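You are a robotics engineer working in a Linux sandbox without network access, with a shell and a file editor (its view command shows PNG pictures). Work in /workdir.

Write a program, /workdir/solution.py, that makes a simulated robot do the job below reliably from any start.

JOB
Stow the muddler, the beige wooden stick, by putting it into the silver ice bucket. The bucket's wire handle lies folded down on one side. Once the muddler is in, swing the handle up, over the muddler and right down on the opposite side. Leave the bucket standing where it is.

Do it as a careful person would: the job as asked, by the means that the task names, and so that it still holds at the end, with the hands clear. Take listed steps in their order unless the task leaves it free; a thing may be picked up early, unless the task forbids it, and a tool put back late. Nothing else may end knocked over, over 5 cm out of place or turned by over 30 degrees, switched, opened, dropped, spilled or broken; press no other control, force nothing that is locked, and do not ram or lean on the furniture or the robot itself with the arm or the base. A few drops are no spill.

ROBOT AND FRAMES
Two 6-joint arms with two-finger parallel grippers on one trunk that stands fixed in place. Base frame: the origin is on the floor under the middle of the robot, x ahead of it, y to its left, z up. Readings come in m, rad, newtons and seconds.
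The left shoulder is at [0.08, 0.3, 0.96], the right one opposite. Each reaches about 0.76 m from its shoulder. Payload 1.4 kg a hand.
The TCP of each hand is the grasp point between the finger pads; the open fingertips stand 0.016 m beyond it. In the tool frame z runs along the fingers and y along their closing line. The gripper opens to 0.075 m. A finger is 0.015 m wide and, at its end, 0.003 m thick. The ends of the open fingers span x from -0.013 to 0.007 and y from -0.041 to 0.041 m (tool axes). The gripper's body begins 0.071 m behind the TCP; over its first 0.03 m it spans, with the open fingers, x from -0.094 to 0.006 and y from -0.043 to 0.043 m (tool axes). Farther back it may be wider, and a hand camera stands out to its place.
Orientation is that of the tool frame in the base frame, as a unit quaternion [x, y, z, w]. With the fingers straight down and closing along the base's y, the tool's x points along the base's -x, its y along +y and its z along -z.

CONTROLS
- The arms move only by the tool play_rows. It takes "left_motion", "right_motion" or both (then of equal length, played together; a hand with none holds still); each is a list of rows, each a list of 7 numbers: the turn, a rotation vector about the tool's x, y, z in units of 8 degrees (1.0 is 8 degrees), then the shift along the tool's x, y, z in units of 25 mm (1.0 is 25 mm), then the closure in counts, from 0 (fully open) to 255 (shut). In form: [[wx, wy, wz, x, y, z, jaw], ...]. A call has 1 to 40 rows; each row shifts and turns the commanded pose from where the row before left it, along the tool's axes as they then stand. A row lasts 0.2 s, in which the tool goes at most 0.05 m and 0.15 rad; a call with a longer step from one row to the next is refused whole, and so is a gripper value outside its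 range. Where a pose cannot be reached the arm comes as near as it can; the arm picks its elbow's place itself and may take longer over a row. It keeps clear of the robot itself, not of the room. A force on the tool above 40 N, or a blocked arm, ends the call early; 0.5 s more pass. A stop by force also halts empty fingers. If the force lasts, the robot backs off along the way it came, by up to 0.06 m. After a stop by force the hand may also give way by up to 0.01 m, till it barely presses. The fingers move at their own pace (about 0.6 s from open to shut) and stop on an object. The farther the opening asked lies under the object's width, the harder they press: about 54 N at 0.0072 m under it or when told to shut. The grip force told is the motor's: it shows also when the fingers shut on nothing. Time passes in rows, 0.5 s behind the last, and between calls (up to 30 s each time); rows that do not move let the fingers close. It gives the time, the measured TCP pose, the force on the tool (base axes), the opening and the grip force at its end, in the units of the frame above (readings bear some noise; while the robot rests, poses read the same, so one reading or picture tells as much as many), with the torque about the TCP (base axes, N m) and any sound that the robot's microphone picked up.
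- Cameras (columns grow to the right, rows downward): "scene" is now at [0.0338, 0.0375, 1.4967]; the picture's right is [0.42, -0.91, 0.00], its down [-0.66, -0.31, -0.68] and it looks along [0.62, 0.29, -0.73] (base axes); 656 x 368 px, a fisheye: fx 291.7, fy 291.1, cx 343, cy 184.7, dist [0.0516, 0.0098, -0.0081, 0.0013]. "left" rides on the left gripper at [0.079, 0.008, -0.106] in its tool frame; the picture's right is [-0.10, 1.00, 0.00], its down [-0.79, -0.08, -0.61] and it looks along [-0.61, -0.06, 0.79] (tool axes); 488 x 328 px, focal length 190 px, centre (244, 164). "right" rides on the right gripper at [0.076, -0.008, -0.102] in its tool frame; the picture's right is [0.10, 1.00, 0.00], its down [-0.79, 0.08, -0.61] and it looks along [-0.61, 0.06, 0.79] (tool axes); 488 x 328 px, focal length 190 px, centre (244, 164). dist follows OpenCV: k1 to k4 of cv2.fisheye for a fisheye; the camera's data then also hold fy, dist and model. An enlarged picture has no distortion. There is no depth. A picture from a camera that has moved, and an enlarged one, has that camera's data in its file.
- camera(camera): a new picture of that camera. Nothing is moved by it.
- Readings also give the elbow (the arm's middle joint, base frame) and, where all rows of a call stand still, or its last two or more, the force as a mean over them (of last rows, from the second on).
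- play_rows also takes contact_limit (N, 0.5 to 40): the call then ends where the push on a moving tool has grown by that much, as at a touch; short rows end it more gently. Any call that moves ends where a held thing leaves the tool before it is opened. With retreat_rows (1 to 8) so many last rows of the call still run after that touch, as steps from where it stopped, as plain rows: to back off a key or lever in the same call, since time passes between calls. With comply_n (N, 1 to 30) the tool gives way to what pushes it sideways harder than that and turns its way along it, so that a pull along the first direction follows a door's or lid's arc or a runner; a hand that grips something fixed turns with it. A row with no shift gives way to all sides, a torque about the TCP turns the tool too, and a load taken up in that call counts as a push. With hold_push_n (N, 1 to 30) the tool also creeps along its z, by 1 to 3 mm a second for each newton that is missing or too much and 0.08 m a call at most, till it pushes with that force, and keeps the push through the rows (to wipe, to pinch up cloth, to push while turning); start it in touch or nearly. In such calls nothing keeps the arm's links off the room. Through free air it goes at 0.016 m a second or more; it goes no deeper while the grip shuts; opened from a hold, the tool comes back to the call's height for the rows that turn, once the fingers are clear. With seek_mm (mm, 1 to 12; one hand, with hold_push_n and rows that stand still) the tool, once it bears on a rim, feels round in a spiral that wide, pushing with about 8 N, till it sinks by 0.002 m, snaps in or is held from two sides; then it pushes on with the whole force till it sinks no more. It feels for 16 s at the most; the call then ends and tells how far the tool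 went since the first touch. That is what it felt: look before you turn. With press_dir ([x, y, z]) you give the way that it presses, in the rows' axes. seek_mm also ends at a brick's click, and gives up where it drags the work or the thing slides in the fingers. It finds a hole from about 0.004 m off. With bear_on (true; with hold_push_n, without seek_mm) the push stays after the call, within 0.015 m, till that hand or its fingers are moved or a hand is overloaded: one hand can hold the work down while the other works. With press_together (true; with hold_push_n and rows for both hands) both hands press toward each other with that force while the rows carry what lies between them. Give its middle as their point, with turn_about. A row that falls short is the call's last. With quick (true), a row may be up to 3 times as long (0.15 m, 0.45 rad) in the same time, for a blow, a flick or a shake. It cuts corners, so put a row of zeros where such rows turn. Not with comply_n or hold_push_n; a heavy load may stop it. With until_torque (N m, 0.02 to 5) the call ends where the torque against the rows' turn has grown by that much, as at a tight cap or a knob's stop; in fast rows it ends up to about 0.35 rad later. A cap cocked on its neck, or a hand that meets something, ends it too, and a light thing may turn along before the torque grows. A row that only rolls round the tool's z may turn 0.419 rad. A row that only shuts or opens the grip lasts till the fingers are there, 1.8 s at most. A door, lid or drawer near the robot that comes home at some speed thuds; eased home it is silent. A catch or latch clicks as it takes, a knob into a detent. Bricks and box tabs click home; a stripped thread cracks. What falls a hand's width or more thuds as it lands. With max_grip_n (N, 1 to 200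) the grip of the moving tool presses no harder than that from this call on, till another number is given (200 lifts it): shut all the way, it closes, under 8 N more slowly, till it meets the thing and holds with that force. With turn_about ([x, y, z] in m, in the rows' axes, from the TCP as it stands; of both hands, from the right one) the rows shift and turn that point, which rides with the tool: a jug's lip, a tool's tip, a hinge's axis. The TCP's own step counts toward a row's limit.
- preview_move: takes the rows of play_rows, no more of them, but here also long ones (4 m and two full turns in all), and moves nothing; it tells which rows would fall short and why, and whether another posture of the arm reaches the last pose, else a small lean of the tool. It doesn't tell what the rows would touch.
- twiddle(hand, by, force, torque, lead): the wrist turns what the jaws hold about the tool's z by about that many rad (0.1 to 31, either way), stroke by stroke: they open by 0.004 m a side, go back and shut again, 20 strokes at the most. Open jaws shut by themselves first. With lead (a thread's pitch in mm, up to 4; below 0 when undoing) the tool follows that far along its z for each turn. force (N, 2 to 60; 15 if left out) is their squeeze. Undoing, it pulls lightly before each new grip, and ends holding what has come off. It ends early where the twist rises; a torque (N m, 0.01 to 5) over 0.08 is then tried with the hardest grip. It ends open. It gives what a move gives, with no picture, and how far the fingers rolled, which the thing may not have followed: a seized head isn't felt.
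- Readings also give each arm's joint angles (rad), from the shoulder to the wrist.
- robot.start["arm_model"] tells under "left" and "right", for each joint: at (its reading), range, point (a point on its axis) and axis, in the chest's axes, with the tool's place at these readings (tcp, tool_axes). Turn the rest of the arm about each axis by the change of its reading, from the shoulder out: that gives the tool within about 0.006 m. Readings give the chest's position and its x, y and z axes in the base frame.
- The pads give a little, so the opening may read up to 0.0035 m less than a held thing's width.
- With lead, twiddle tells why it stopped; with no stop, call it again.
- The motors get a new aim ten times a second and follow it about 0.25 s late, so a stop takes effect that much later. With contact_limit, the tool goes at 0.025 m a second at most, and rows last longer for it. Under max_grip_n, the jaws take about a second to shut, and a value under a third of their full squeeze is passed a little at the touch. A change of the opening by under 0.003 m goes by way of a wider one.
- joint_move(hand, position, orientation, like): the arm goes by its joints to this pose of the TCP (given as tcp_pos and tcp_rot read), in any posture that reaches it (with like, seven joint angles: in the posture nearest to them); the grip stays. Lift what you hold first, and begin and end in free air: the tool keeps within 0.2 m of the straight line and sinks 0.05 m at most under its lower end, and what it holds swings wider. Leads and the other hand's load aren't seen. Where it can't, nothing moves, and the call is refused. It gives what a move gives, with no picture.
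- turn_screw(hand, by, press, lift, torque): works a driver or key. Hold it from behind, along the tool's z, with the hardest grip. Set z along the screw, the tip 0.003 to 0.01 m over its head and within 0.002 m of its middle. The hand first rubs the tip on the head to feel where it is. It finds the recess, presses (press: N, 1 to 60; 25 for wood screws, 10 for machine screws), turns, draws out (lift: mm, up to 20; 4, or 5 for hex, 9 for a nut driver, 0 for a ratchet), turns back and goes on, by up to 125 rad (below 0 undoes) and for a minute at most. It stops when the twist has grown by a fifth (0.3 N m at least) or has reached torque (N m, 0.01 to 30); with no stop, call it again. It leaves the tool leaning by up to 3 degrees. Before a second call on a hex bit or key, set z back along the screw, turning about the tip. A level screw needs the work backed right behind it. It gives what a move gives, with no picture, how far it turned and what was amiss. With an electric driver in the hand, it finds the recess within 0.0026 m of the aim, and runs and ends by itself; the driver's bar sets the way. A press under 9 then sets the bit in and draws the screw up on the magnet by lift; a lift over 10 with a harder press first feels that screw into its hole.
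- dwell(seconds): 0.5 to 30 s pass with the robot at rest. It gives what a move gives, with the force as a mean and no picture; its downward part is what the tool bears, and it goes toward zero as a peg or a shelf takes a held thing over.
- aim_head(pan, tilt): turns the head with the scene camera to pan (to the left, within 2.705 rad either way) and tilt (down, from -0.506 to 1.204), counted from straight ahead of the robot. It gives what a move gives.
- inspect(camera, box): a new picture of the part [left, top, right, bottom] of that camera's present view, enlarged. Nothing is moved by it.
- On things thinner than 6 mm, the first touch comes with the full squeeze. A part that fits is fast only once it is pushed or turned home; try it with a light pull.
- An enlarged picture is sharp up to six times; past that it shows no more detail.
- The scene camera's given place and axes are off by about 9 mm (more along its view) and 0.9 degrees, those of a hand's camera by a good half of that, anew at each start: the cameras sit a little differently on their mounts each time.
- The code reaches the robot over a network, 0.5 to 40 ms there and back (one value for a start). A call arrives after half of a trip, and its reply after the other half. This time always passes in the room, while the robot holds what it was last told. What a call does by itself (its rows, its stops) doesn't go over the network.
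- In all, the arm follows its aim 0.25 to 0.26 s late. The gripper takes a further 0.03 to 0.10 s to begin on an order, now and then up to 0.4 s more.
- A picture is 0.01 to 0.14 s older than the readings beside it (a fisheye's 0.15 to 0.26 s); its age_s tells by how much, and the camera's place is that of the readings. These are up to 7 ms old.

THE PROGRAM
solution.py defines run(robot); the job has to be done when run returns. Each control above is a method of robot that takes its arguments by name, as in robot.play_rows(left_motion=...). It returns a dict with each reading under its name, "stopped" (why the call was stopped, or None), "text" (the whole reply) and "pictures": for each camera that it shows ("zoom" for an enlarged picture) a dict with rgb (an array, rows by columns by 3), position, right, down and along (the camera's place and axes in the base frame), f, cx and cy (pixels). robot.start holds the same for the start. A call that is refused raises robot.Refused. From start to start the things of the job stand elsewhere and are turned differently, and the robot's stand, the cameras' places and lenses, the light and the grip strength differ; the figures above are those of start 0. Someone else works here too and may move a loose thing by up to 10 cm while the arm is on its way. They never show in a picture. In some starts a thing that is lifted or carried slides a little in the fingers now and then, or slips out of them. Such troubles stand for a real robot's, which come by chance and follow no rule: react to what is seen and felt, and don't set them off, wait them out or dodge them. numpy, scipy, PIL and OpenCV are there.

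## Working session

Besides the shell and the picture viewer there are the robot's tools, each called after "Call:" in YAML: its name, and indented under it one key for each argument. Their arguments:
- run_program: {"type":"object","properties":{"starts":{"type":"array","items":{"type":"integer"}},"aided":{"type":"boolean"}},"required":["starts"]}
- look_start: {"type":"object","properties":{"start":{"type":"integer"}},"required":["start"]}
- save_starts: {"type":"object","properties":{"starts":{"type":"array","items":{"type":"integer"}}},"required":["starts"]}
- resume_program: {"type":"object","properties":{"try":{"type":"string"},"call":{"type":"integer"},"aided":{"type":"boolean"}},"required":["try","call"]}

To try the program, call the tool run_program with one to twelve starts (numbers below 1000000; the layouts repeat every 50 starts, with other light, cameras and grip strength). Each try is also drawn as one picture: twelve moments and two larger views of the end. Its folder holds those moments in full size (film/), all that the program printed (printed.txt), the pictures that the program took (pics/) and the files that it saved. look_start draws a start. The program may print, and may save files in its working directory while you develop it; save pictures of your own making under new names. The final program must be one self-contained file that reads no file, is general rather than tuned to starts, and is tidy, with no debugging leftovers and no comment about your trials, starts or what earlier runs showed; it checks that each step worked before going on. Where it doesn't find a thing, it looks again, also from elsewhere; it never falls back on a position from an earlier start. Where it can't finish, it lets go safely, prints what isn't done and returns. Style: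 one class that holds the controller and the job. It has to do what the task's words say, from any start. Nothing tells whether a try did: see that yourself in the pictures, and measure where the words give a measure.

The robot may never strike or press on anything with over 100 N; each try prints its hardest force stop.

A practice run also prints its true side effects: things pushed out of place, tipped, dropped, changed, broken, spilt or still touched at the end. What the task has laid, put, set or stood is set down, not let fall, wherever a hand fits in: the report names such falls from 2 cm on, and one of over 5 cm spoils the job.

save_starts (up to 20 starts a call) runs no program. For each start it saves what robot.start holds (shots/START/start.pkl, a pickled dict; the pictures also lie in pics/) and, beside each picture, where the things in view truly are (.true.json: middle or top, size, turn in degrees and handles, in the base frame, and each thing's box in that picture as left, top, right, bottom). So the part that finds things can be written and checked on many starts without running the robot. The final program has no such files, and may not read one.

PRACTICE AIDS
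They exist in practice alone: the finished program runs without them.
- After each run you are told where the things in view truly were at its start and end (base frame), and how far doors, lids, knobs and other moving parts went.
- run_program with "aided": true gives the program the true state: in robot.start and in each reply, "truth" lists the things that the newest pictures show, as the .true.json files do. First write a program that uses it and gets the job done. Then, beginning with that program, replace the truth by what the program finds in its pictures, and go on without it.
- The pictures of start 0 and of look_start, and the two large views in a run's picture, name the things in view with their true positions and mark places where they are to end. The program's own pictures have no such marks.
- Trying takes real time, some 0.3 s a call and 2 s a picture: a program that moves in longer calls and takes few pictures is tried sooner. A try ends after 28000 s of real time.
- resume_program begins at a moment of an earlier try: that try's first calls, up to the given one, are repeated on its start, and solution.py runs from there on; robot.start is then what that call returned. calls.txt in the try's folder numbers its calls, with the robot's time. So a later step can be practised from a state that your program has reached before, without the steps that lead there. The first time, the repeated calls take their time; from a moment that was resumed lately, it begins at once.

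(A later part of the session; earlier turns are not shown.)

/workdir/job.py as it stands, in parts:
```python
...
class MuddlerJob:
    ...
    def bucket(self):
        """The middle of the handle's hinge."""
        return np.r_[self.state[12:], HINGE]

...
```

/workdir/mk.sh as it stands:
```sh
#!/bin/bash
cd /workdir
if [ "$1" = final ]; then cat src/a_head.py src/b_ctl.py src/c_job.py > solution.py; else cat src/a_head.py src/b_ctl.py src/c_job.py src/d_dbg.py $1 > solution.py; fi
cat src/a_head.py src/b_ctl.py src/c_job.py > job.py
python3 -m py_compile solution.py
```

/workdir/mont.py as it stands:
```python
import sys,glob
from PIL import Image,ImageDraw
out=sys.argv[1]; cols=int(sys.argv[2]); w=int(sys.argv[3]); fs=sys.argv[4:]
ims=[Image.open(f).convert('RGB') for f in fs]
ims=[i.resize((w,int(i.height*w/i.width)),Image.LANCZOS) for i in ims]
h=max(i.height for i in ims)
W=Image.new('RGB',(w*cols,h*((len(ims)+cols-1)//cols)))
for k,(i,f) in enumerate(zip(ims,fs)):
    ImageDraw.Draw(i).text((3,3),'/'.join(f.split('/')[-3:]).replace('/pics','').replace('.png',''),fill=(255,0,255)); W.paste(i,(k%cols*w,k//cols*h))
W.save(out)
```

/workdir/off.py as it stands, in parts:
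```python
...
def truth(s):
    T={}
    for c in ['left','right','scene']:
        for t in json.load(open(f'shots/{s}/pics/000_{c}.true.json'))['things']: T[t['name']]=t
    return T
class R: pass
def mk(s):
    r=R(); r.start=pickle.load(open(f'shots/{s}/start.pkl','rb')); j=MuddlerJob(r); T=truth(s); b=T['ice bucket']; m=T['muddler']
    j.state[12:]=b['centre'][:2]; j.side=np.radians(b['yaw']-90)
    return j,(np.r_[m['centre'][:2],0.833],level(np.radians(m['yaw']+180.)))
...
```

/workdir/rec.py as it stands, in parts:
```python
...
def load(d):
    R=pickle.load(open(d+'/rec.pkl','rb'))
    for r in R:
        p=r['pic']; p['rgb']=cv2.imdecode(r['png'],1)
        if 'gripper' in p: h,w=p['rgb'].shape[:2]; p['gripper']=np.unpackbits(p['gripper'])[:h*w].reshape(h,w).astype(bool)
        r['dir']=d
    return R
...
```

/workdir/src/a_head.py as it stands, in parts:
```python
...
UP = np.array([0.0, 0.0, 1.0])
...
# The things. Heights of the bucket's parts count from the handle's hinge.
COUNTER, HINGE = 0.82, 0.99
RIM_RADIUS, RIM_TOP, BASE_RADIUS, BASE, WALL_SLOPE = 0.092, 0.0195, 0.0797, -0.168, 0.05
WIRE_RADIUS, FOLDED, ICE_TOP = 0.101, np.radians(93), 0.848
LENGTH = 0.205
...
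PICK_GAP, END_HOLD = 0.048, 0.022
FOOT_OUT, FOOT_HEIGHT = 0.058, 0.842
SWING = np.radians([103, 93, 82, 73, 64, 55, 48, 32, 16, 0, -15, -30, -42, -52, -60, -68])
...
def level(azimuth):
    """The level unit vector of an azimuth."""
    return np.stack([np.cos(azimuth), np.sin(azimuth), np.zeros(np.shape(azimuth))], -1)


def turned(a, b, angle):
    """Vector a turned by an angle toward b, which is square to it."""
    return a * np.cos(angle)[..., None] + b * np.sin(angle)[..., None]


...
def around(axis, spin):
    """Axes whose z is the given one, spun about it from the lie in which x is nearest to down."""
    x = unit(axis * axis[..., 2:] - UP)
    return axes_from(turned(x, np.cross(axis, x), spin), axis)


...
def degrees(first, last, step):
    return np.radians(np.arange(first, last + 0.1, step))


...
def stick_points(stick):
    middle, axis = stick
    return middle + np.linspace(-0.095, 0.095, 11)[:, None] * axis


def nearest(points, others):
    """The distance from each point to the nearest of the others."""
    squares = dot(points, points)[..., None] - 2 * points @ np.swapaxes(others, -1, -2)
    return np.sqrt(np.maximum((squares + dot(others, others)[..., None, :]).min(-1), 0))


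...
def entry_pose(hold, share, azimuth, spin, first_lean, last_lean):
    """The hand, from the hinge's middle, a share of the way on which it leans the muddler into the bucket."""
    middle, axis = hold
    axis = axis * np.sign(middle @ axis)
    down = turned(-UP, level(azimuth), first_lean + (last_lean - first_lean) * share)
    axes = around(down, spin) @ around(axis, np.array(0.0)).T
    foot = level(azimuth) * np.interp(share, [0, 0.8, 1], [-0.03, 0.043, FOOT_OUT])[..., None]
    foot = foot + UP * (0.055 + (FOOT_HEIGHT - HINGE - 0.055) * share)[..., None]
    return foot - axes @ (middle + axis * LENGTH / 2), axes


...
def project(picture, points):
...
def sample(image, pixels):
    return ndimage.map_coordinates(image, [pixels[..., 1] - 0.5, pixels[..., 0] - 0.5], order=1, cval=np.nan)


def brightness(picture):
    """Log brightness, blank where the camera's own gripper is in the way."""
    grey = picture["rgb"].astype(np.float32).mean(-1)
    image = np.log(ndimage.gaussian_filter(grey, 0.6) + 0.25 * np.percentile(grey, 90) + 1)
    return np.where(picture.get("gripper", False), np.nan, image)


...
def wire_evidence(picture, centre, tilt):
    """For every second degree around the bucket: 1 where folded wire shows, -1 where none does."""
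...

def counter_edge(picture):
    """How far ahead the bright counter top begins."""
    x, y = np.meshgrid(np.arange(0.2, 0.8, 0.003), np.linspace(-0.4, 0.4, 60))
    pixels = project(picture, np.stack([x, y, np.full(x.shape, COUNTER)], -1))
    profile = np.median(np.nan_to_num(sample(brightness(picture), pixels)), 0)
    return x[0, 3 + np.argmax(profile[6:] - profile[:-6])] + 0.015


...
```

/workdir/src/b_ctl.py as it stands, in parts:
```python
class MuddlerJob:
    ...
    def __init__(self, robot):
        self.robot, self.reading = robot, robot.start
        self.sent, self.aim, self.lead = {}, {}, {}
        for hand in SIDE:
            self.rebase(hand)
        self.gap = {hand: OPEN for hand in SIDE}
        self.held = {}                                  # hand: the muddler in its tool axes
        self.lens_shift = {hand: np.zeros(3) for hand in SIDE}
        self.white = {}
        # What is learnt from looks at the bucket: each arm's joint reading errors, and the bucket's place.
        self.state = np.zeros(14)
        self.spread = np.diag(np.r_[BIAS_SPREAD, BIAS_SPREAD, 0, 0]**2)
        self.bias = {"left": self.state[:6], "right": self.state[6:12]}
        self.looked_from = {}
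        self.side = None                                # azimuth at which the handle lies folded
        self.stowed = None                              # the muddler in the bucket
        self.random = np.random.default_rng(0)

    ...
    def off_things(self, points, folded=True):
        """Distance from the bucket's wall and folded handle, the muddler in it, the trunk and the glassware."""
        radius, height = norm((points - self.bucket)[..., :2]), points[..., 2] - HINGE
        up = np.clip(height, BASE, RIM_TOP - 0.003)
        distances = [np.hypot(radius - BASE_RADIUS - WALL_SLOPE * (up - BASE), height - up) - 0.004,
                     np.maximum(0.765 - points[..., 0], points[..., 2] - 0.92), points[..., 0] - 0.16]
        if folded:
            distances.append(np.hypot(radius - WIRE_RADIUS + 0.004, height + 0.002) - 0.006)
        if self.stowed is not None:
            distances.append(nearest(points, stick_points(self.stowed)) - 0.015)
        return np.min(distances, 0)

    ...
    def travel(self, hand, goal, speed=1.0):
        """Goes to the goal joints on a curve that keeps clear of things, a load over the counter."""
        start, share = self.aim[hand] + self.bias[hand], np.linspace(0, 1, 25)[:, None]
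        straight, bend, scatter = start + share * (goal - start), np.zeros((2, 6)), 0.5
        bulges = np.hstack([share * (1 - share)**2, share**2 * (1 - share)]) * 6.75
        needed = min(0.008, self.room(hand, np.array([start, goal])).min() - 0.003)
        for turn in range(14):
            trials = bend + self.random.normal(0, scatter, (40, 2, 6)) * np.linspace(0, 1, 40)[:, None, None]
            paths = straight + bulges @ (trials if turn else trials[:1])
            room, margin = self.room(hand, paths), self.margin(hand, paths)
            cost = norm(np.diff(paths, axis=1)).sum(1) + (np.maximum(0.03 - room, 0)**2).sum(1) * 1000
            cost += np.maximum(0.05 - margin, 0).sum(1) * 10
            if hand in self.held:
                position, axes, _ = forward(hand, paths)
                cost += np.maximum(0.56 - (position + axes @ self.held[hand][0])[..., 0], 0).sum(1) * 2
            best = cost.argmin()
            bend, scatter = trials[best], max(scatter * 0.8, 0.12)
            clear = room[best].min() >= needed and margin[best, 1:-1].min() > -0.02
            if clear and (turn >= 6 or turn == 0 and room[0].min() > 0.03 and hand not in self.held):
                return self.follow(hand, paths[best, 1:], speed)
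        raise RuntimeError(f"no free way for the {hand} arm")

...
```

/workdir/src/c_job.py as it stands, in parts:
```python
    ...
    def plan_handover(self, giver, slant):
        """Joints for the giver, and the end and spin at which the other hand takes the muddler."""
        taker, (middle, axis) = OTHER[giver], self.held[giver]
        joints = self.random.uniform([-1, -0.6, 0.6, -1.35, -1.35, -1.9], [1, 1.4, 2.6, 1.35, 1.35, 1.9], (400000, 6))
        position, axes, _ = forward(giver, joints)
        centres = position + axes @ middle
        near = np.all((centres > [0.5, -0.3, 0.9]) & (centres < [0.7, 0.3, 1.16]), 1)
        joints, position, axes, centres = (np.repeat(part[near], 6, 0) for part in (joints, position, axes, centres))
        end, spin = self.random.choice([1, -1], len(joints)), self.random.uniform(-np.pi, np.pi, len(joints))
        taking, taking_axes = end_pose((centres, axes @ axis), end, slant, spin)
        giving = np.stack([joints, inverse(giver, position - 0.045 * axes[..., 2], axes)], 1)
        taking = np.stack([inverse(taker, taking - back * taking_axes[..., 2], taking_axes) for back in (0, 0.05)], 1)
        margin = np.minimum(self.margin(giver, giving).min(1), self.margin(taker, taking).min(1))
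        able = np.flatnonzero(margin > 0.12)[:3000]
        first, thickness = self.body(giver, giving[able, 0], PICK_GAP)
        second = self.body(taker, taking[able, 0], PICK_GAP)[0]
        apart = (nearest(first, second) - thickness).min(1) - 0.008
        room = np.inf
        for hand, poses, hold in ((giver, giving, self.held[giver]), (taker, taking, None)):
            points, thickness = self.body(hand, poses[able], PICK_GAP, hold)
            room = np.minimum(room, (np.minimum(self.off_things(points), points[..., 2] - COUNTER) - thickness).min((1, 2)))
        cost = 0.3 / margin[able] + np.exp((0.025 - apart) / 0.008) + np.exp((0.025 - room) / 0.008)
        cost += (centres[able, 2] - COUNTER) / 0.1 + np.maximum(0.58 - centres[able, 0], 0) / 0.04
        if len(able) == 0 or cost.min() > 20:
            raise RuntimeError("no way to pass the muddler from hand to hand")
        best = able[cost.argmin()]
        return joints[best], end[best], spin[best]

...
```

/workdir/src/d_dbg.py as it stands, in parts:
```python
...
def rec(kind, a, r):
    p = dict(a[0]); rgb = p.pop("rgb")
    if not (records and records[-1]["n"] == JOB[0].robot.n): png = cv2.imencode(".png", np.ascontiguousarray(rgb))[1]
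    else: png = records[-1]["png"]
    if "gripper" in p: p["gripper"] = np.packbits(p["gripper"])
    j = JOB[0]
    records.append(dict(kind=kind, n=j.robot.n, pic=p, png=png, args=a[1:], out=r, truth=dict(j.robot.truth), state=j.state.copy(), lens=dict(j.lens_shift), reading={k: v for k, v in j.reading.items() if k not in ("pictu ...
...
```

```bash
cd /workdir && python3 mont.py o.png 2 656 runs/019_start2/pics/009_scene.png runs/019_start3/pics/009_scene.png runs/019_start4/pics/009_scene.png runs/019_start7/pics/009_scene.png; ls runs/*/pics/*scene.png | wc -l; ls runs
```

```text
57
003_start0
004_start0
005_start4
006_start4
007_start4
008_start4
009_start0
010_start10
011_start10
012_start10
013_start1
013_start15
013_start25
013_start3
013_start31
013_start7
014_start1
014_start25
014_start7
015_start0
015_start1
016_start0
016_start1
017_start0
017_start1
018_start0
018_start1
019_start2
019_start3
019_start4
019_start5
019_start6
019_start7
```

View /workdir/o.png

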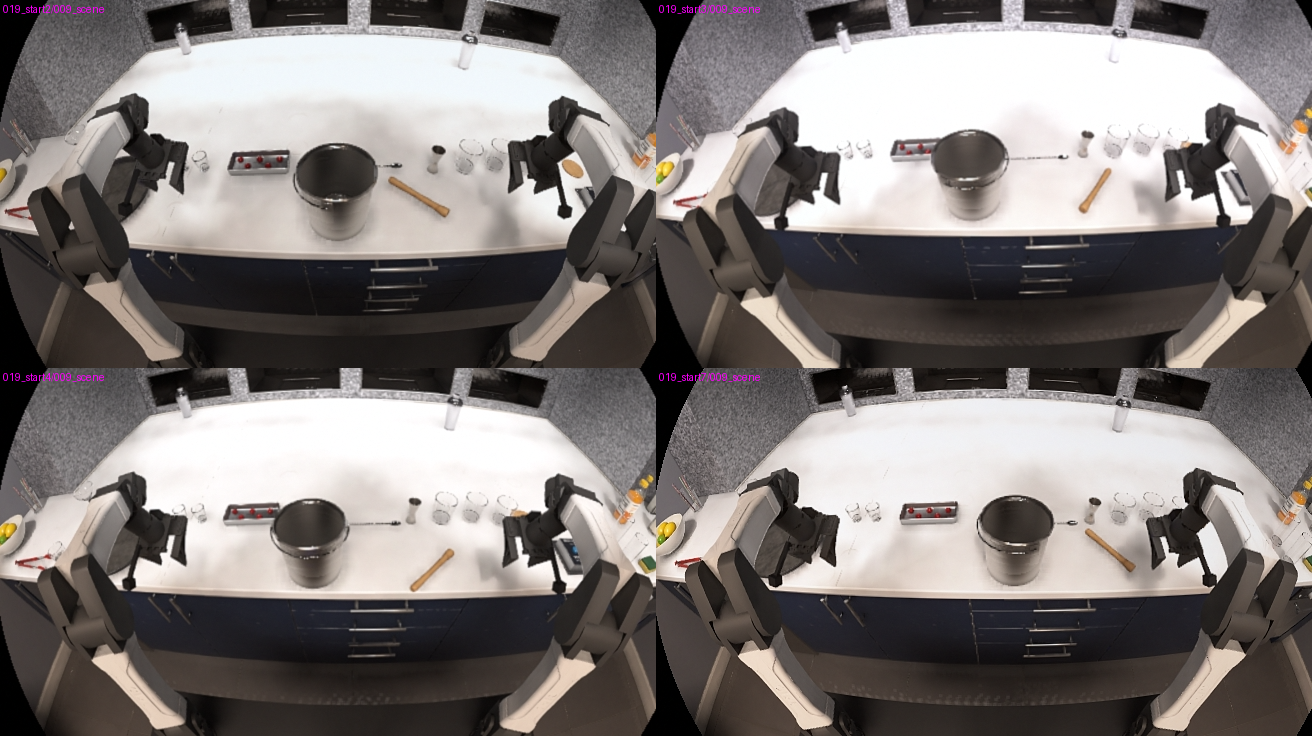

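```bash
cd /workdir && cat runs/019_start2/pics/009_scene.json; cat > t.py <<'E'
from off import *
import glob
from PIL import Image
def loadpic(f):
    p=json.load(open(f[:-4]+'.json')); p={k:(np.array(v) if isinstance(v,list) else v) for k,v in p.items()}; p['rgb']=np.array(Image.open(f).convert('RGB')); return p
def counter_edge2(picture, bucket):
    x, y = np.meshgrid(bucket[0] + np.arange(-0.3, 0, 0.003), np.linspace(-0.3, 0.3, 60))
    pixels = project(picture, np.stack([x, y, np.full(x.shape, COUNTER)], -1))
    profile = np.median(np.nan_to_num(sample(picture["rgb"].mean(-1), pixels)), 0)
    return x[0, 3 + np.argmax(profile[6:] - profile[:-6])]
if __name__=='__main__':
  for f in sorted(glob.glob('runs/01[3-9]*/pics/*scene.png')):
    if '000_' in f: continue
    s=int(f.split('start')[1].split('/')[0]); T=truth(s); p=loadpic(f)
    print(f[5:],p['along'].round(2), '%.3f'%(counter_edge(p)-T['jigger']['centre'][0]), '%.3f'%(counter_edge2(p,T['ice bucket']['centre'])-T['jigger']['centre'][0]))
  e=[]
  for s in range(40):
    T=truth(s); p=loadpic(f'shots/{s}/pics/000_scene.png')
    if 'jigger' in T: e.append(counter_edge2(p,T['ice bucket']['centre'])-T['jigger']['centre'][0])
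  print(np.round(e,3))
E
python3 -W ignore t.py
```

```text
{"position": [0.0406, -0.0001, 1.4944], "right": [-0.0013, -1.0, 0.0], "down": [-0.7505, 0.0009, -0.6609], "along": [0.6609, -0.0008, -0.7505], "f": 291.7, "cx": 343.0, "cy": 184.7, "fy": 291.1, "dist": [0.0516, 0.0098, -0.0081, 0.0013], "model": "fisheye", "age_s": 0.185}015_start0/pics/009_scene.png [ 0.66 -0.   -0.75] -0.304 -0.321
015_start1/pics/009_scene.png [ 0.66 -0.   -0.75] -0.295 -0.310
016_start0/pics/009_scene.png [ 0.66  0.   -0.75] -0.304 -0.315
016_start0/pics/035_scene.png [ 0.66  0.   -0.75] -0.304 -0.315
016_start1/pics/009_scene.png [ 0.66 -0.   -0.75] -0.295 -0.310
017_start0/pics/009_scene.png [ 0.66  0.   -0.75] -0.304 -0.315
017_start0/pics/035_scene.png [ 0.66  0.   -0.75] -0.304 -0.315
017_start1/pics/009_scene.png [ 0.66  0.   -0.75] -0.295 -0.310
017_start1/pics/039_scene.png [ 0.66  0.   -0.75] -0.295 -0.310
018_start0/pics/009_scene.png [ 0.66  0.   -0.75] -0.304 -0.318
018_start0/pics/035_scene.png [ 0.66  0.   -0.75] -0.304 -0.318
018_start0/pics/045_scene.png [ 0.66  0.   -0.75] -0.304 -0.318
018_start0/pics/126_scene.png [ 0.66  0.   -0.75] -0.304 -0.321
018_start1/pics/009_scene.png [ 0.66 -0.   -0.75] -0.295 -0.310
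018_start1/pics/039_scene.png [ 0.66 -0.   -0.75] -0.298 -0.313
018_start1/pics/049_scene.png [ 0.66 -0.   -0.75] -0.298 -0.313
018_start1/pics/059_scene.png [ 0.66 -0.   -0.75] -0.298 -0.313
018_start1/pics/068_scene.png [ 0.66 -0.   -0.75] -0.298 -0.313
018_start1/pics/077_scene.png [ 0.66 -0.   -0.75] -0.298 -0.313
018_start1/pics/086_scene.png [ 0.66 -0.   -0.75] -0.298 -0.313
018_start1/pics/095_scene.png [ 0.66 -0.   -0.75] -0.298 -0.313
018_start1/pics/171_scene.png [ 0.66 -0.   -0.75] -0.298 -0.313
019_start2/pics/009_scene.png [ 0.66 -0.   -0.75] -0.282 -0.296
019_start2/pics/039_scene.png [ 0.66 -0.   -0.75] -0.285 -0.296
019_start2/pics/064_scene.png [ 0.66 -0.   -0.75] -0.285 -0.296
019_start2/pics/150_scene.png [ 0.66 -0.   -0.75] -0.285 -0.296
019_start3/pics/009_scene.png [ 0.66 -0.   -0.75] -0.316 -0.333
019_start3/pics/040_scene.png [ 0.66 -0.   -0.75] -0.319 -0.333
019_start3/pics/058_scene.png [ 0.66 -0.   -0.75] -0.319 -0.333
019_start3/pics/150_scene.png [ 0.66 -0.   -0.75] -0.319 -0.333
019_start4/pics/009_scene.png [ 0.66  0.   -0.75] -0.304 -0.318
019_start4/pics/040_scene.png [ 0.66  0.   -0.75] -0.304 -0.318
019_start4/pics/130_scene.png [ 0.66  0.   -0.75] -0.304 -0.315
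019_start5/pics/009_scene.png [ 0.66  0.   -0.75] -0.301 -0.319
019_start5/pics/046_scene.png [ 0.66  0.   -0.75] -0.301 -0.316
019_start5/pics/138_scene.png [ 0.66  0.   -0.75] -0.301 -0.316
019_start6/pics/009_scene.png [ 0.66 -0.   -0.75] -0.298 -0.310
019_start6/pics/040_scene.png [ 0.66 -0.   -0.75] -0.298 -0.313
019_start6/pics/133_scene.png [ 0.66 -0.   -0.75] -0.298 -0.313
019_start7/pics/009_scene.png [ 0.66  0.   -0.75] -0.298 -0.321
019_start7/pics/045_scene.png [ 0.66  0.   -0.75] -0.298 -0.312
019_start7/pics/062_scene.png [ 0.66  0.   -0.75] -0.298 -0.312
019_start7/pics/151_scene.png [ 0.66  0.   -0.75] -0.298 -0.312
[-0.318 -0.313 -0.296 -0.336 -0.321 -0.313 -0.316 -0.312 -0.317 -0.325 -0.334 -0.315 -0.329 -0.326 -0.32  -0.334 -0.306 -0.321 -0.321 -0.318 -0.315 -0.328 -0.336 -0.316 -0.314 -0.323 -0.321 -0.322
 -0.308 -0.325 -0.322 -0.325 -0.334 -0.323 -0.34  -0.315 -0.347 -0.334 -0.315]
```

```bash
cd /workdir && python3 - <<'E'
from off import *
for s in (0,2,31):
    seen=set()
    for c in ['left','right','scene']:
        for t in json.load(open(f'shots/{s}/pics/000_{c}.true.json'))['things']:
            k=(t['name'],str(t.get('centre')))
            if k not in seen: seen.add(k); print(s,{k:v for k,v in t.items() if k not in('box',)})
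import glob
for s in range(40):
    T=truth(s)
    if 'jigger' not in T: continue
    m=T['muddler']; ax=level(np.radians(m['yaw']))
    print(s,'%.3f'%(m['centre'][0]+abs(ax[0])*0.1025-T['jigger']['centre'][0]),end='; ')
E
```

```text
0 {'name': 'muddler', 'centre': [0.555, -0.191, 0.834], 'size': [0.205, 0.028, 0.028], 'yaw': 97.0, 'tilt': 0, 'foot_top_z': [0.82, 0.848], 'handles': [[0.56, -0.232, 0.832]]}
0 {'name': 'ice bucket', 'centre': [0.579, 0.13, 0.915], 'size': [0.19, 0.187, 0.19], 'yaw': -50.0, 'tilt': 0, 'foot_top_z': [0.82, 1.01]}
0 {'name': 'ice bucket handle', 'centre': [0.53, 0.09, 0.987], 'handles': [[0.502, 0.065, 0.985]], 'moves': 'turns', 'axis': [0.65, -0.76, 0.0], 'pivot': [0.579, 0.13, 0.99], 'now': 93.0, 'shut_open': [93.0, -93.0]}
0 {'name': 'jigger', 'centre': [0.78, -0.285, 0.864], 'size': [0.044, 0.042, 0.088], 'yaw': -90.0, 'tilt': 0, 'foot_top_z': [0.82, 0.908]}
0 {'name': 'top tool unit drawer', 'centre': [0.73, -0.172, 0.692], 'handles': [[0.484, -0.172, 0.709]], 'moves': 'slides', 'axis': [-1.0, 0.0, 0.0], 'now': 0.0, 'shut_open': [0.0, 0.475]}
0 {'name': 'garnish dish', 'centre': [0.795, 0.28, 0.835], 'size': [0.2, 0.09, 0.03], 'yaw': -88.0, 'tilt': 0, 'foot_top_z': [0.82, 0.85]}
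0 {'name': 'tumbler', 'centre': [0.795, -0.4, 0.866], 'size': [0.08, 0.078, 0.092], 'yaw': -90.0, 'tilt': 0, 'foot_top_z': [0.82, 0.912]}
0 {'name': 'shot glass', 'centre': [0.785, 0.48, 0.85], 'size': [0.05, 0.049, 0.06], 'yaw': -90.0, 'tilt': 0, 'foot_top_z': [0.82, 0.88]}
0 {'name': 'bar spoon', 'centre': [0.755, -0.014, 0.824], 'size': [0.29, 0.024, 0.007], 'yaw': -88.0, 'tilt': 0, 'foot_top_z': [0.82, 0.827], 'handles': [[0.753, 0.029, 0.823]]}
2 {'name': 'muddler', 'centre': [0.56, -0.212, 0.834], 'size': [0.205, 0.028, 0.028], 'yaw': -131.0, 'tilt': 0, 'foot_top_z': [0.82, 0.848], 'handles': [[0.587, -0.181, 0.832]]}
2 {'name': 'ice bucket', 'centre': [0.495, 0.022, 0.915], 'size': [0.19, 0.187, 0.19], 'yaw': 168.0, 'tilt': 0, 'foot_top_z': [0.82, 1.01]}
2 {'name': 'ice bucket handle', 'centre': [0.509, 0.084, 0.987], 'handles': [[0.515, 0.121, 0.985]], 'moves': 'turns', 'axis': [-0.98, 0.2, 0.0], 'pivot': [0.495, 0.022, 0.99], 'now': 93.0, 'shut_open': [93.0, -93.0]}
2 {'name': 'jigger', 'centre': [0.68, -0.285, 0.864], 'size': [0.044, 0.042, 0.088], 'yaw': -90.0, 'tilt': 0, 'foot_top_z': [0.82, 0.908]}
2 {'name': 'garnish dish', 'centre': [0.695, 0.28, 0.835], 'size': [0.2, 0.09, 0.03], 'yaw': -88.0, 'tilt': 0, 'foot_top_z': [0.82, 0.85]}
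2 {'name': 'tumbler', 'centre': [0.695, -0.4, 0.866], 'size': [0.08, 0.078, 0.092], 'yaw': -90.0, 'tilt': 0, 'foot_top_z': [0.82, 0.912]}
2 {'name': 'ice cube', 'centre': [0.537, 0.013, 0.836], 'size': [0.026, 0.026, 0.024], 'yaw': -5.0, 'tilt': 0, 'foot_top_z': [0.824, 0.848]}
2 {'name': 'top tool unit drawer', 'centre': [0.63, -0.172, 0.692], 'handles': [[0.384, -0.172, 0.709]], 'moves': 'slides', 'axis': [-1.0, 0.0, 0.0], 'now': 0.0, 'shut_open': [0.0, 0.475]}
2 {'name': 'shot glass', 'centre': [0.685, 0.48, 0.85], 'size': [0.05, 0.049, 0.06], 'yaw': -90.0, 'tilt': 0, 'foot_top_z': [0.82, 0.88]}
2 {'name': 'bar spoon', 'centre': [0.687, -0.04, 0.824], 'size': [0.29, 0.024, 0.007], 'yaw': -88.0, 'tilt': 0, 'foot_top_z': [0.82, 0.827], 'handles': [[0.685, 0.003, 0.823]]}
2 {'name': 'tumbler', 'centre': [0.707, -0.52, 0.866], 'size': [0.08, 0.078, 0.092], 'yaw': -90.0, 'tilt': 0, 'foot_top_z': [0.82, 0.912]}
2 {'name': 'shot glass', 'centre': [0.685, 0.56, 0.85], 'size': [0.05, 0.049, 0.06], 'yaw': -90.0, 'tilt': 0, 'foot_top_z': [0.82, 0.88]}
2 {'name': 'second tool unit drawer', 'centre': [0.63, -0.172, 0.557], 'handles': [[0.384, -0.172, 0.574]], 'moves': 'slides', 'axis': [-1.0, 0.0, 0.0], 'now': 0.0, 'shut_open': [0.0, 0.475]}
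31 {'name': 'muddler', 'centre': [0.732, -0.173, 0.834], 'size': [0.205, 0.028, 0.028], 'yaw': -108.0, 'tilt': 0, 'foot_top_z': [0.82, 0.848], 'handles': [[0.745, -0.134, 0.832]]}
31 {'name': 'ice bucket', 'centre': [0.652, 0.087, 0.915], 'size': [0.19, 0.187, 0.19], 'yaw': 62.0, 'tilt': 0, 'foot_top_z': [0.82, 1.01]}
31 {'name': 'top tool unit drawer', 'centre': [0.78, -0.222, 0.692], 'handles': [[0.534, -0.222, 0.709]], 'moves': 'slides', 'axis': [-1.0, 0.0, 0.0], 'now': 0.0, 'shut_open': [0.0, 0.475]}
31 {'name': 'jigger', 'centre': [0.83, -0.335, 0.864], 'size': [0.044, 0.042, 0.088], 'yaw': -90.0, 'tilt': 0, 'foot_top_z': [0.82, 0.908]}
0 -0.213; 1 -0.084; 2 -0.053; 3 -0.086; 4 -0.157; 5 -0.132; 6 -0.162; 7 -0.062; 8 -0.211; 9 -0.186; 10 -0.089; 11 0.011; 12 -0.076; 13 -0.092; 14 -0.107; 15 -0.103; 16 -0.121; 17 -0.142; 18 -0.082; 19 -0.172; 20 -0.092; 21 -0.071; 22 -0.082; 23 -0.179; 24 -0.118; 25 -0.159; 26 -0.049; 27 -0.211; 28 -0.126; 29 -0.105; 30 -0.097; 31 -0.066; 32 -0.073; 33 -0.220; 34 -0.060; 35 -0.097; 36 -0.107; 38 -0.132; 39 -0.065; 
```

```bash
cd /workdir && for s in 2 3 4 5 6 7; do echo == $s; awk '/> put_in/,/< put_in/' runs/019_start$s/log.txt | grep -E "plan_entry|follow|check_hold" | tail -5 | cut -c1-170; cat runs/019_start$s/printed.txt | head -3; done; python3 - <<'E'
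import pickle,numpy as np
for s in (2,3,4,5,6,7):
    R=pickle.load(open(f'/workdir/runs/019_start{s}/rec.pkl','rb')); t=R[-1]['truth']; print(s,{k:(v['centre'],v['yaw'],v['tilt']) for k,v in t.items() if k in('muddler','ice bucket')})
E
```

```text
== 2
     . follow left #83 [0.436 0.096 1.138] err [-2.5  1.1 -2.3] F [0.4, 0.7, 2.1] gap 0.0204
     - check_hold #84 None ([ 0.0297 -0.0022  0.0867], [-0.3562  0.0105 -0.9344]) 0.2s
     . follow left #86 [0.477 0.058 1.055] err [-1.   1.1 -1.3] F [-0.9, 2.1, -1.2] gap 0.0204
     . follow left #88 [0.493 0.043 1.018] err [-1.   0.3  4.3] F [-2.9, 1.7, -0.8] gap 0.0204
     . follow left #91 [0.472 0.062 1.048] err [-1.3 -0.4 -4.1] F [2.6, -2.3, 1.4] gap 0.0485
== 3
     . follow left #80 [0.492 0.09  1.134] err [-7.  -2.2  0.6] F [-0.6, -1.0, 1.7] gap 0.0205
     - check_hold #81 None ([ 0.0301 -0.0002  0.0867], [-0.4295 -0.0082 -0.903 ]) 0.1s
     . follow left #83 [0.545 0.088 1.052] err [-5.7 -2.5  3. ] F [-5.0, 1.6, -2.0] gap 0.0205
     . follow left #85 [0.566 0.088 1.015] err [-5.8 -2.4  4.9] F [-6.1, 2.1, -3.0] gap 0.0203
     . follow left #88 [0.529 0.086 1.046] err [-2.8 -1.9  1. ] F [4.5, -2.2, 2.4] gap 0.0486
== 4
     . follow left #61 [0.482 0.088 1.135] err [-1.  -0.7 -6. ] F [-2.8, 0.6, -1.2] gap 0.0245
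     - check_hold #62 None ([ 0.0316 -0.0016  0.0826], [ 0.4445 -0.0042  0.8958]) 0.1s
     . follow left #64 [0.539 0.09  1.052] err [-1.1  0.  -2.4] F [-3.7, 1.9, -1.5] gap 0.0245
     . follow left #66 [0.562 0.091 1.015] err [-1.1 -0.5 -1.7] F [-4.3, 2.8, -2.2] gap 0.0245
     . follow left #69 [0.53 0.09 1.04] err [ 0.2 -1.9 -4.1] F [6.0, -3.5, 2.1] gap 0.0485
== 5
     . follow left #71 [0.453 0.016 1.121] err [-1.4  1.5 -5.2] F [-3.0, 4.0, -3.8] gap 0.02
     - check_hold #72 None ([ 0.035  -0.0007  0.0786], [-0.4534  0.0097 -0.8913]) 0.1s
     . follow left #74 [0.521 0.015 1.047] err [-2.6  1.3 -3.5] F [-5.3, 3.8, -4.0] gap 0.02
     . follow left #76 [0.548 0.015 1.012] err [-2.4  0.9 -1.2] F [-5.3, 3.8, -3.1] gap 0.02
     . follow left #79 [0.515 0.016 1.039] err [ 0.2 -0.6 -4. ] F [4.6, -3.2, 1.1] gap 0.048
== 6
     . follow left #67 [0.482 0.202 1.136] err [-1.1  0.9 -4.6] F [0.2, -1.8, 1.3] gap 0.0196
     - check_hold #68 None ([ 0.0327 -0.0012  0.0742], [-0.387   0.0015 -0.9221]) 0.1s
     . follow left #70 [0.539 0.19  1.048] err [-2.1  0.6 -3.3] F [-4.3, 0.4, -1.2] gap 0.0196
     . follow left #72 [0.56  0.185 1.01 ] err [-2.   1.5 -2.3] F [-3.8, 0.3, -0.2] gap 0.0196
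     . follow left #75 [0.531 0.191 1.037] err [ 1.4  1.3 -3. ] F [4.5, -2.4, 1.0] gap 0.0479
== 7
     . follow left #82 [0.539 0.018 1.139] err [  0.2   4.  -11.5] F [-8.8, 2.5, -6.5] gap 0.0203
     - check_hold #83 None ([ 0.0526 -0.002   0.0675], [-0.5678  0.0122 -0.8231]) 0.1s
     . follow left #85 [ 0.563 -0.032  1.056] err [-2.7  4.7 -5.3] F [-5.2, 3.1, -3.0] gap 0.0203
     . follow left #87 [ 0.573 -0.052  1.018] err [0.2 2.4 7.1] F [-5.7, 4.3, -1.8] gap 0.0203
     . follow left #90 [ 0.557 -0.021  1.047] err [ 0.3  1.8 -9.4] F [11.3, -6.6, 3.7] gap 0.048
2 {'muddler': ([0.488, 0.037, 0.914], -47.0, 101), 'ice bucket': ([0.493, 0.016, 0.915], 165.0, 0)}
3 {'muddler': ([0.564, 0.089, 0.917], -10.0, 90), 'ice bucket': ([0.587, 0.083, 0.915], -32.0, 0)}
4 {'muddler': ([0.573, 0.083, 0.901], -173.0, 133), 'ice bucket': ([0.576, 0.088, 0.915], -89.0, 0)}
5 {'muddler': ([0.575, 0.003, 0.903], -12.0, 134), 'ice bucket': ([0.581, 0.0, 0.915], -94.0, 0)}
6 {'muddler': ([0.579, 0.195, 0.904], -12.0, 133), 'ice bucket': ([0.584, 0.191, 0.915], -41.0, 0)}
7 {'muddler': ([0.571, -0.063, 0.905], -66.0, 91), 'ice bucket': ([0.581, -0.063, 0.915], -155.0, 0)}
```

```bash
cd /workdir && ./mk.sh && cat > t.py <<'E'
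from rec import *
az=degrees(0,358,2)
for d in sorted(glob.glob('runs/01[89]*')):
    R=[r for r in load(d) if r['kind']=='bucket' and r['out'][-1]>0.5]
    side=np.radians(R[0]['truth']['ice bucket']['yaw']-90); out=[]
    for k,r in enumerate(R[:7]+R[-1:]):
        e=wire_evidence(r['pic'],r['args'][0]+r['out'][0][:3],Rotation.from_rotvec(r['out'][0][3:]).as_matrix())
        ins=np.cos(az-side-(np.pi if k==7 else 0))>0.1; outs=np.cos(az-side-(np.pi if k==7 else 0))<-0.1
        out.append('%3.0f/%2d %3.0f/%2d'%(e[ins].sum(),(e[ins]!=0).sum(),e[outs].sum(),(e[outs]!=0).sum()))
    print(d[5:],'%4.0f'%((np.degrees(side)+180)%360-180),' | '.join(out))
E
python3 -W ignore t.py
```

```text
018_start0 -140  78/78 -13/15 |  38/45 -32/38 |  37/46 -17/35 |  53/55   0/ 0 |  71/75   3/ 8 |  44/55  -3/13 |  72/85   0/ 0 |  15/15 -59/78
018_start1 -177  84/84   4/ 5 |  32/67 -13/14 |  17/69  -6/ 9 |  40/48  -3/ 7 |  48/57 -20/24 |  50/71  -6/11 |  67/81   0/ 0 |   5/ 5 -66/84
019_start2   78  39/39 -48/53 |  42/45 -12/18 |  12/12  -4/12 |  24/65  -5/15 |   5/ 8 -40/52 |   5/ 5 -27/31 |   3/ 4 -60/77 |  52/53 -32/40
019_start3 -121  65/66 -21/26 |  23/35 -43/47 |  30/37 -40/43 |  53/66  -4/ 9 |  71/80   0/ 0 |  42/74   0/ 0 |  28/49 -11/22 |  26/26 -57/66
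019_start4 -180  84/85   5/ 6 |  26/30 -16/18 |  26/67 -11/14 |  28/56  -6/11 |  51/57 -24/26 |  53/69  -8/14 |  63/77   4/ 4 |   6/ 6 -69/85
019_start5 -177  84/84   3/ 3 |  53/62 -17/19 |  42/47   3/ 5 |  49/55   0/ 0 |  36/61 -20/21 |  23/63 -16/18 |  23/57   0/ 3 |   3/ 3 -65/84
019_start6 -131  75/77 -12/16 |  31/47 -25/32 |  19/25 -33/40 |  65/73   0/ 0 |  26/77   2/ 3 |  42/75   0/ 0 |  19/58  -6/ 8 |  16/16 -58/77
019_start7  114  61/61 -26/32 |  64/77   1/ 6 |  29/30 -28/35 |  48/70  -6/13 |  25/31 -47/51 |  50/70  -7/13 |  35/53   3/ 5 |  32/32 -53/61
```

```bash
cd /workdir && awk '/> swing/,/< swing/' runs/019_start5/log.txt | grep -v course | cut -c1-200; sed -n '96,108p' runs/019_start5/calls.txt; cat exp.py | head -30
```

```text
   > swing () call 83 t 218.3
       TRUE [0.572, 0.001, 0.915] -87.0 0 93.0
     . follow right #85 [ 0.44 -0.43  1.  ] err [-0.7  0.2 -0.3] F [-1.1, 1.3, -0.8] gap 0.0479
     - grip #86 None ('left', (0.06,), 0.0599, 0.0, 'F', [-4.0, 1.9, -2.6]) 0.0s
       TRUE [0.572, 0.001, 0.915] -87.0 0 93.0
     . follow left #89 [0.439 0.016 1.046] err [-0.5 -0.3 -2.9] F [3.9, -4.6, 2.2] gap 0.0599
     - sight_bucket #90 True ('B [0.571  0.0143] true ([0.572, 0.001, 0.915], -177.0, 0, 93.0) side 179 bias [ 1.6  0.2  0.7  3.2  1.4 -3.8]', [0.87]) 0.1s
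       TRUE [0.572, 0.001, 0.915] -87.0 0 93.0
     . follow left #92 [0.449 0.016 0.996] err [-0.3  0.4  2.7] F [-1.2, 0.5, 1.4] gap 0.0599
     - sight_bucket #93 True ('B [0.5711 0.0142] true ([0.572, 0.001, 0.915], -177.0, 0, 93.0) side 179 bias [ 1.5  0.3  0.6  3.1  1.4 -3.7]', [0.8]) 0.1s
       TRUE [0.572, 0.001, 0.915] -87.0 0 93.0
     . follow left #95 [0.467 0.016 0.996] err [-0.3  0.3  1.9] F [-3.2, 4.3, -0.4] gap 0.0599
     - sight_bucket #96 True ('B [0.5711 0.0142] true ([0.572, 0.001, 0.915], -177.0, 0, 93.0) side 179 bias [ 1.4  0.3  0.7  3.   1.4 -3.7]', [0.79]) 0.1s
       TRUE [0.572, 0.001, 0.915] -87.0 0 93.0
     . follow left #98 [0.479 0.015 0.996] err [-0.3  0.6  2.2] F [-1.7, 1.4, -1.2] gap 0.0599
       TRUE [0.575, 0.001, 0.915] -88.0 0 54.6
     . follow left #100 [0.496 0.02  1.06 ] err [-1.1 -0.5 -6.8] F [2.8, -3.7, 0.9] gap 0.0137
     - grip #101 None ('left', (0, 2), 0.0039, 6.6, 'F', [3.4, -2.8, 1.6]) 0.0s
       TRUE [0.58, 0.0, 0.915] -94.0 0 -61.3
     . follow left #103 [0.664 0.017 1.028] err [ 0.7  2.4 10. ] F [0.0, 0.4, 1.7] gap 0.0051
     - grip #104 None ('left', (0.012,), 0.0122, 0.1, 'F', [-1.7, 0.4, 1.4]) 0.0s
       TRUE [0.581, 0.0, 0.915] -94.0 0 -93.0
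     . follow left #106 [0.636 0.026 1.044] err [ 0.2 -1.  -7.8] F [5.7, -4.4, 0.1] gap 0.0122
   < swing #106   2.8s
96 240.8 s camera
97 242.6 s play_rows
98 242.6 s camera
99 251.1 s play_rows
100 251.1 s camera
101 253.3 s play_rows
102 261.4 s play_rows
103 261.4 s camera
104 262.3 s play_rows
105 266.0 s play_rows
106 266.0 s camera
107 266.9 s play_rows
108 275.0 s play_rows
np.set_printoptions(precision=4,suppress=True,linewidth=200)
import pickle
LOG=open('log.txt','w')
def log(*a): print(*a,file=LOG,flush=True)
class X:
    def __init__(s,robot):
        s.robot=robot; s.r=robot.start; s.c={h:pose(s.r,h) for h in SIDE}; s.T={}; s.jaw={'left':0,'right':0}; s.shots=[]
    def see(s,cam='scene'):
        r=s.robot.camera(camera=cam); s.T.update({t['name']:t for t in r['truth']}); s.p=r['pictures'][cam]; s.last=r['truth']; return s.p
    def play(s,h,poses,jaw=None,**k):
        if jaw is not None: s.jaw[h]=jaw
        rows=rows_between([s.c[h]]+list(poses),s.jaw[h])
        for i in range(0,len(rows),40):
            s.r=s.robot.play_rows(**{h+'_motion':rows[i:i+40]},**k)
            if s.r['stopped']: log('STOP',s.r['stopped'])
        for l in s.r['text'].split('\n'):
            if 'reach' in l or 'sound' in l or 'heard' in l: log(l)
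        s.c[h]=poses[-1]
    def go(s,h,p,R,jaw=None):
        q0=ik(h,*s.c[h])[0]; q1=ik(h,np.array(p),R)[0]
        n=int(np.abs(q1-q0).max()/0.06)+2
        P,RR,_=fk(h,q0+np.linspace(0,1,n)[:,None]*(q1-q0)); s.play(h,list(zip(P[1:],RR[1:])),jaw)
    def lin(s,h,p,R=None,jaw=None,step=0.02,**k):
        s.play(h,line(*s.c[h],np.array(p,float),s.c[h][1] if R is None else R,step)[1:],jaw,**k)
    def zoom(s,P,w,cam='scene'):
        p=s.p if cam=='scene' else s.see(cam)
        u,v=proj(p,P); w=w*p['f']/np.linalg.norm(P-p['position']); H,W=p['rgb'].shape[:2]
        r=s.robot.inspect(camera=cam,box=[int(max(u-w,0)),int(max(v-w,0)),int(min(u+w,W)),int(min(v+w,H))]); s.T.update({t['name']:t for t in r['truth']})
        return r['pictures']['zoom']
```

```bash
cd /workdir && grep -E "EXC|find_muddler|sight_lying|plan_pick" runs/018_start1/log.txt | cut -c1-220 | head -40; grep -h -E "find_muddler" runs/01[89]*/log.txt | sed 's/.*true/true/' | cut -c1-60
```

```text
   - find_muddler #30 ([ 0.6083 -0.1222  0.833 ], [-0.9965  0.0836 -0.    ]) ('true', ([0.594, -0.121, 0.834], -5.0, 0), [0.96, 0.57]) 0.3s
   - plan_pick #30 (0.2867, (-1, -0.0200, -0.9599, 0.0000))  0.0s
   - sight_lying #33 None ('true', ([0.598, -0.171, 0.833], -7.0, 90), [0.0, 0.0, 0.41, 0.25]) 0.2s
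   - find_muddler #38 ([ 0.613  -0.1746  0.833 ], [-0.9957  0.0931 -0.    ]) ('true', ([0.598, -0.171, 0.833], -7.0, 90), [0.98, 0.59]) 0.2s
   - plan_pick #38 (0.2521, (-1, -0.0200, -1.0472, 0.0000))  0.0s
   - sight_lying #41 None ('true', ([0.598, -0.171, 0.833], -7.0, 90), [0.35, 0.52, 0.38, 0.52]) 0.2s
   - find_muddler #46 ([ 0.6129 -0.1745  0.833 ], [-0.9957  0.093  -0.    ]) ('true', ([0.598, -0.171, 0.833], -7.0, 90), [0.97, 0.61]) 0.2s
   - plan_pick #46 (0.2517, (-1, -0.0200, -1.0472, 0.0000))  0.0s
   - sight_lying #49 None ('true', ([0.598, -0.171, 0.833], -7.0, 90), [0.23, 0.5, 0.22, 0.51]) 0.2s
   - find_muddler #54 ([ 0.6133 -0.1747  0.833 ], [-0.9957  0.0926 -0.    ]) ('true', ([0.598, -0.171, 0.833], -7.0, 90), [0.97, 0.61]) 0.2s
   - plan_pick #54 (0.2529, (-1, -0.0200, -1.0472, 0.0000))  0.0s
   - sight_lying #57 None ('true', ([0.598, -0.171, 0.833], -7.0, 90), [0.36, 0.22, 0.39, 0.22]) 0.2s
   - find_muddler #62 ([ 0.6129 -0.1745  0.833 ], [-0.9957  0.0931 -0.    ]) ('true', ([0.598, -0.171, 0.833], -7.0, 90), [0.97, 0.59]) 0.2s
   - plan_pick #62 (0.2518, (-1, -0.0200, -1.0472, 0.0000))  0.0s
   - sight_lying #65 None ('true', ([0.598, -0.171, 0.833], -7.0, 90), [0.36, 0.48, 0.39, 0.47]) 0.2s
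   - find_muddler #70 ([ 0.613  -0.1746  0.833 ], [-0.9957  0.0929 -0.    ]) ('true', ([0.598, -0.171, 0.833], -7.0, 90), [0.96, 0.6]) 0.2s
   - plan_pick #70 (0.2521, (-1, -0.0200, -1.0472, 0.0000))  0.0s
   - sight_lying #73 None ('true', ([0.598, -0.171, 0.833], -7.0, 90), [0.36, 0.51, 0.34, 0.21]) 0.2s
   - find_muddler #78 ([ 0.6131 -0.1746  0.833 ], [-0.9957  0.0927 -0.    ]) ('true', ([0.598, -0.171, 0.833], -7.0, 90), [0.97, 0.62]) 0.2s
   - plan_pick #78 (0.2523, (-1, -0.0200, -1.0472, 0.0000))  0.0s
   - sight_lying #81 ([ 0.6041 -0.1592  0.8288], [-0.9974  0.0726 -0.    ]) ('true', ([0.598, -0.171, 0.833], -7.0, 90), [0.98, 0.59]) 0.1s
   - sight_lying #83 ([ 0.593  -0.1586  0.8327], [-0.9974  0.0723 -0.    ]) ('true', ([0.598, -0.171, 0.833], -7.0, 90), [0.97, 0.46]) 0.1s
   - sight_lying #85 ([ 0.5941 -0.1586  0.8318], [-0.9974  0.0721 -0.    ]) ('true', ([0.598, -0.171, 0.833], -7.0, 90), [0.89, 0.46]) 0.2s
true', ([0.555, -0.191, 0.834], 97.0, 0), [0.67, 0.97]) 0.2s
true', ([0.589, -0.243, 0.834], 98.0, 0), [0.66, 0.97]) 0.2s
true', ([0.594, -0.121, 0.834], -5.0, 0), [0.96, 0.57]) 0.3s
true', ([0.598, -0.171, 0.833], -7.0, 90), [0.98, 0.59]) 0.2
true', ([0.598, -0.171, 0.833], -7.0, 90), [0.97, 0.61]) 0.2
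true', ([0.598, -0.171, 0.833], -7.0, 90), [0.97, 0.61]) 0.2
true', ([0.598, -0.171, 0.833], -7.0, 90), [0.97, 0.59]) 0.2
true', ([0.598, -0.171, 0.833], -7.0, 90), [0.96, 0.6]) 0.2s
true', ([0.598, -0.171, 0.833], -7.0, 90), [0.97, 0.62]) 0.2
true', ([0.56, -0.212, 0.834], -131.0, 0), [0.66, 0.94]) 0.3
true', ([0.529, -0.192, 0.831], -134.0, 144), [0.68, 0.95]) 
true', ([0.612, -0.294, 0.834], 143.0, 0), [0.56, 1.0]) 0.4s
true', ([0.646, -0.245, 0.834], 133.0, 36), [0.54, 1.0]) 0.3
true', ([0.553, -0.268, 0.834], -47.0, 0), [0.99, 0.53]) 0.4
true', ([0.569, -0.284, 0.834], -140.0, 0), [0.63, 0.97]) 0.
true', ([0.561, -0.221, 0.834], 124.0, 0), [0.59, 0.99]) 0.5
true', ([0.634, -0.367, 0.834], -145.0, 0), [0.64, 0.99]) 0.
true', ([0.599, -0.281, 0.832], -160.0, 108), [0.58, 1.0]) 0
```

```bash
cd /workdir && cp -r src src_v1 && python3 - <<'E'
import re
def sub(f,a,b,n=1):
    s=open(f).read(); assert s.count(a)>=1,(f,a); assert n!=1 or s.count(a)==1,(f,a,s.count(a)); open(f,'w').write(s.replace(a,b))
A,B,C='src/a_head.py','src/b_ctl.py','src/c_job.py'
sub(A,'''COUNTER, HINGE = 0.82, 0.99
''','''COUNTER, HINGE, GLASSWARE_BEHIND_EDGE, GLASSWARE_TOP = 0.82, 0.99, 0.27, 0.92
''')
sub(A,'WIRE_RADIUS, FOLDED, ICE_TOP = 0.101, np.radians(93), 0.848','WIRE_RADIUS, FOLDED = 0.101, np.radians(93)')
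sub(A,'FOOT_OUT, FOOT_HEIGHT = 0.058, 0.842','FOOT_OUT, OVER_ICE, ON_FLOOR = 0.06, 0.868, 0.826')
sub(A,'''    down = turned(-UP, level(azimuth), first_lean + (last_lean - first_lean) * share)
    axes = around(down, spin) @ around(axis, np.array(0.0)).T
    foot = level(azimuth) * np.interp(share, [0, 0.8, 1], [-0.03, 0.043, FOOT_OUT])[..., None]
    foot = foot + UP * (0.055 + (FOOT_HEIGHT - HINGE - 0.055) * share)[..., None]
''','''    down = turned(-UP, level(azimuth), first_lean + (last_lean - first_lean) * share)
    axes = around(down, spin) @ around(axis, np.array(0.0)).T
    foot = level(azimuth) * np.interp(share, [0, 0.8], [-0.03, FOOT_OUT])[..., None]
    foot = foot + UP * (np.interp(share, [0, 0.8, 1], [HINGE + 0.055, OVER_ICE, ON_FLOOR]) - HINGE)[..., None]
''')
sub(A,'''def counter_edge(picture):
    """How far ahead the bright counter top begins."""
    x, y = np.meshgrid(np.arange(0.2, 0.8, 0.003), np.linspace(-0.4, 0.4, 60))
    pixels = project(picture, np.stack([x, y, np.full(x.shape, COUNTER)], -1))
    profile = np.median(np.nan_to_num(sample(brightness(picture), pixels)), 0)
    return x[0, 3 + np.argmax(profile[6:] - profile[:-6])] + 0.015
''','''def counter_edge(picture, bucket):
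    """How far ahead the counter begins, found where its bright slab meets the dark cabinet."""
    x, y = np.meshgrid(bucket[0] + np.arange(-0.3, 0, 0.003), np.linspace(-0.3, 0.3, 60))
    pixels = project(picture, np.stack([x, y, np.full(x.shape, COUNTER - 0.035)], -1))
    profile = np.median(np.nan_to_num(sample(picture["rgb"].mean(-1), pixels)), 0)
    return x[0, 3 + np.argmax(profile[6:] - profile[:-6])]
''')
# controller
sub(B,'''        self.side = None                                # azimuth at which the handle lies folded
        self.stowed = None                              # the muddler in the bucket
''','''        self.edge = None                                # how far ahead the counter begins
        self.side = None                                # azimuth at which the handle lies folded
        self.goal_side = None
        self.setbacks = 0
''')
sub(B,'''        """Distance from the bucket's wall and folded handle, the muddler in it, the trunk and the glassware."""''','''        """Distance from the bucket's wall and folded handle, the row of glassware and the trunk."""''')
sub(B,'''                     np.maximum(0.765 - points[..., 0], points[..., 2] - 0.92), points[..., 0] - 0.16]''','''                     np.maximum(self.edge + GLASSWARE_BEHIND_EDGE - points[..., 0], points[..., 2] - GLASSWARE_TOP),
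                     points[..., 0] - 0.16]''')
sub(B,'''        if self.stowed is not None:
            distances.append(nearest(points, stick_points(self.stowed)) - 0.015)
''','')
sub(B,"np.maximum(0.56 - (position","np.maximum(self.edge + 0.07 - (position")
sub(C,"(centres > [0.5, -0.3, 0.9]) & (centres < [0.7, 0.3, 1.16])","(centres > [self.edge + 0.01, -0.3, 0.9]) & (centres < [self.edge + 0.22, 0.3, 1.16])")
sub(C,"np.maximum(0.58 - centres[able, 0], 0)","np.maximum(self.edge + 0.09 - centres[able, 0], 0)")
sub('off.py',"j.side=np.radians(b['yaw']-90)","j.side=np.radians(b['yaw']-90); j.edge=T.get('jigger',{'centre':[0.78]})['centre'][0]-0.29+EDGE_ERR[0]")
sub('off.py',"class R: pass","class R: pass\nEDGE_ERR=[0]")
E
./mk.sh; cat > t.py <<'E'
from off import *
import glob
from PIL import Image
def loadpic(f):
    p=json.load(open(f[:-4]+'.json')); p={k:(np.array(v) if isinstance(v,list) else v) for k,v in p.items()}; p['rgb']=np.array(Image.open(f).convert('RGB')); return p
from rec import load
for d in sorted(glob.glob('runs/01[89]*')):
    s=int(d.split('start')[1]); T=truth(s); p=loadpic(d+'/pics/009_scene.png'); R=[r for r in load(d) if r['kind']=='bucket']; c=R[0]['args'][0]+R[0]['out'][0][:3]
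    e=counter_edge(p,c); print(d,'abs %.3f rel %.3f'%(e-T['jigger']['centre'][0], e-c[0]+T['ice bucket']['centre'][0]-T['jigger']['centre'][0]), c-T['ice bucket']['centre'], R[8]['state'][12:]-T['ice bucket']['centre'][:2])
E
python3 -W ignore t.py
```

```text
runs/018_start0 abs -0.296 rel -0.294 [-0.0023 -0.0053  0.0835] [ 0.015  -0.0092]
runs/018_start1 abs -0.288 rel -0.295 [0.0069 0.0005 0.0803] [-0.0029  0.0124]
runs/019_start2 abs -0.281 rel -0.293 [ 0.0123 -0.0084  0.0854] [0.0142 0.004 ]
runs/019_start3 abs -0.310 rel -0.300 [-0.0105 -0.0061  0.072 ] [0.0121 0.0037]
runs/019_start4 abs -0.296 rel -0.309 [ 0.0133 -0.0029  0.0615] [0.0133 0.0025]
runs/019_start5 abs -0.293 rel -0.295 [ 0.0022 -0.0025  0.0751] [0.    0.012]
runs/019_start6 abs -0.292 rel -0.298 [0.0059 0.0069 0.0749] [-0.0036 -0.005 ]
runs/019_start7 abs -0.290 rel -0.300 [0.01   0.0124 0.0701] [-0.0031 -0.0035]
```

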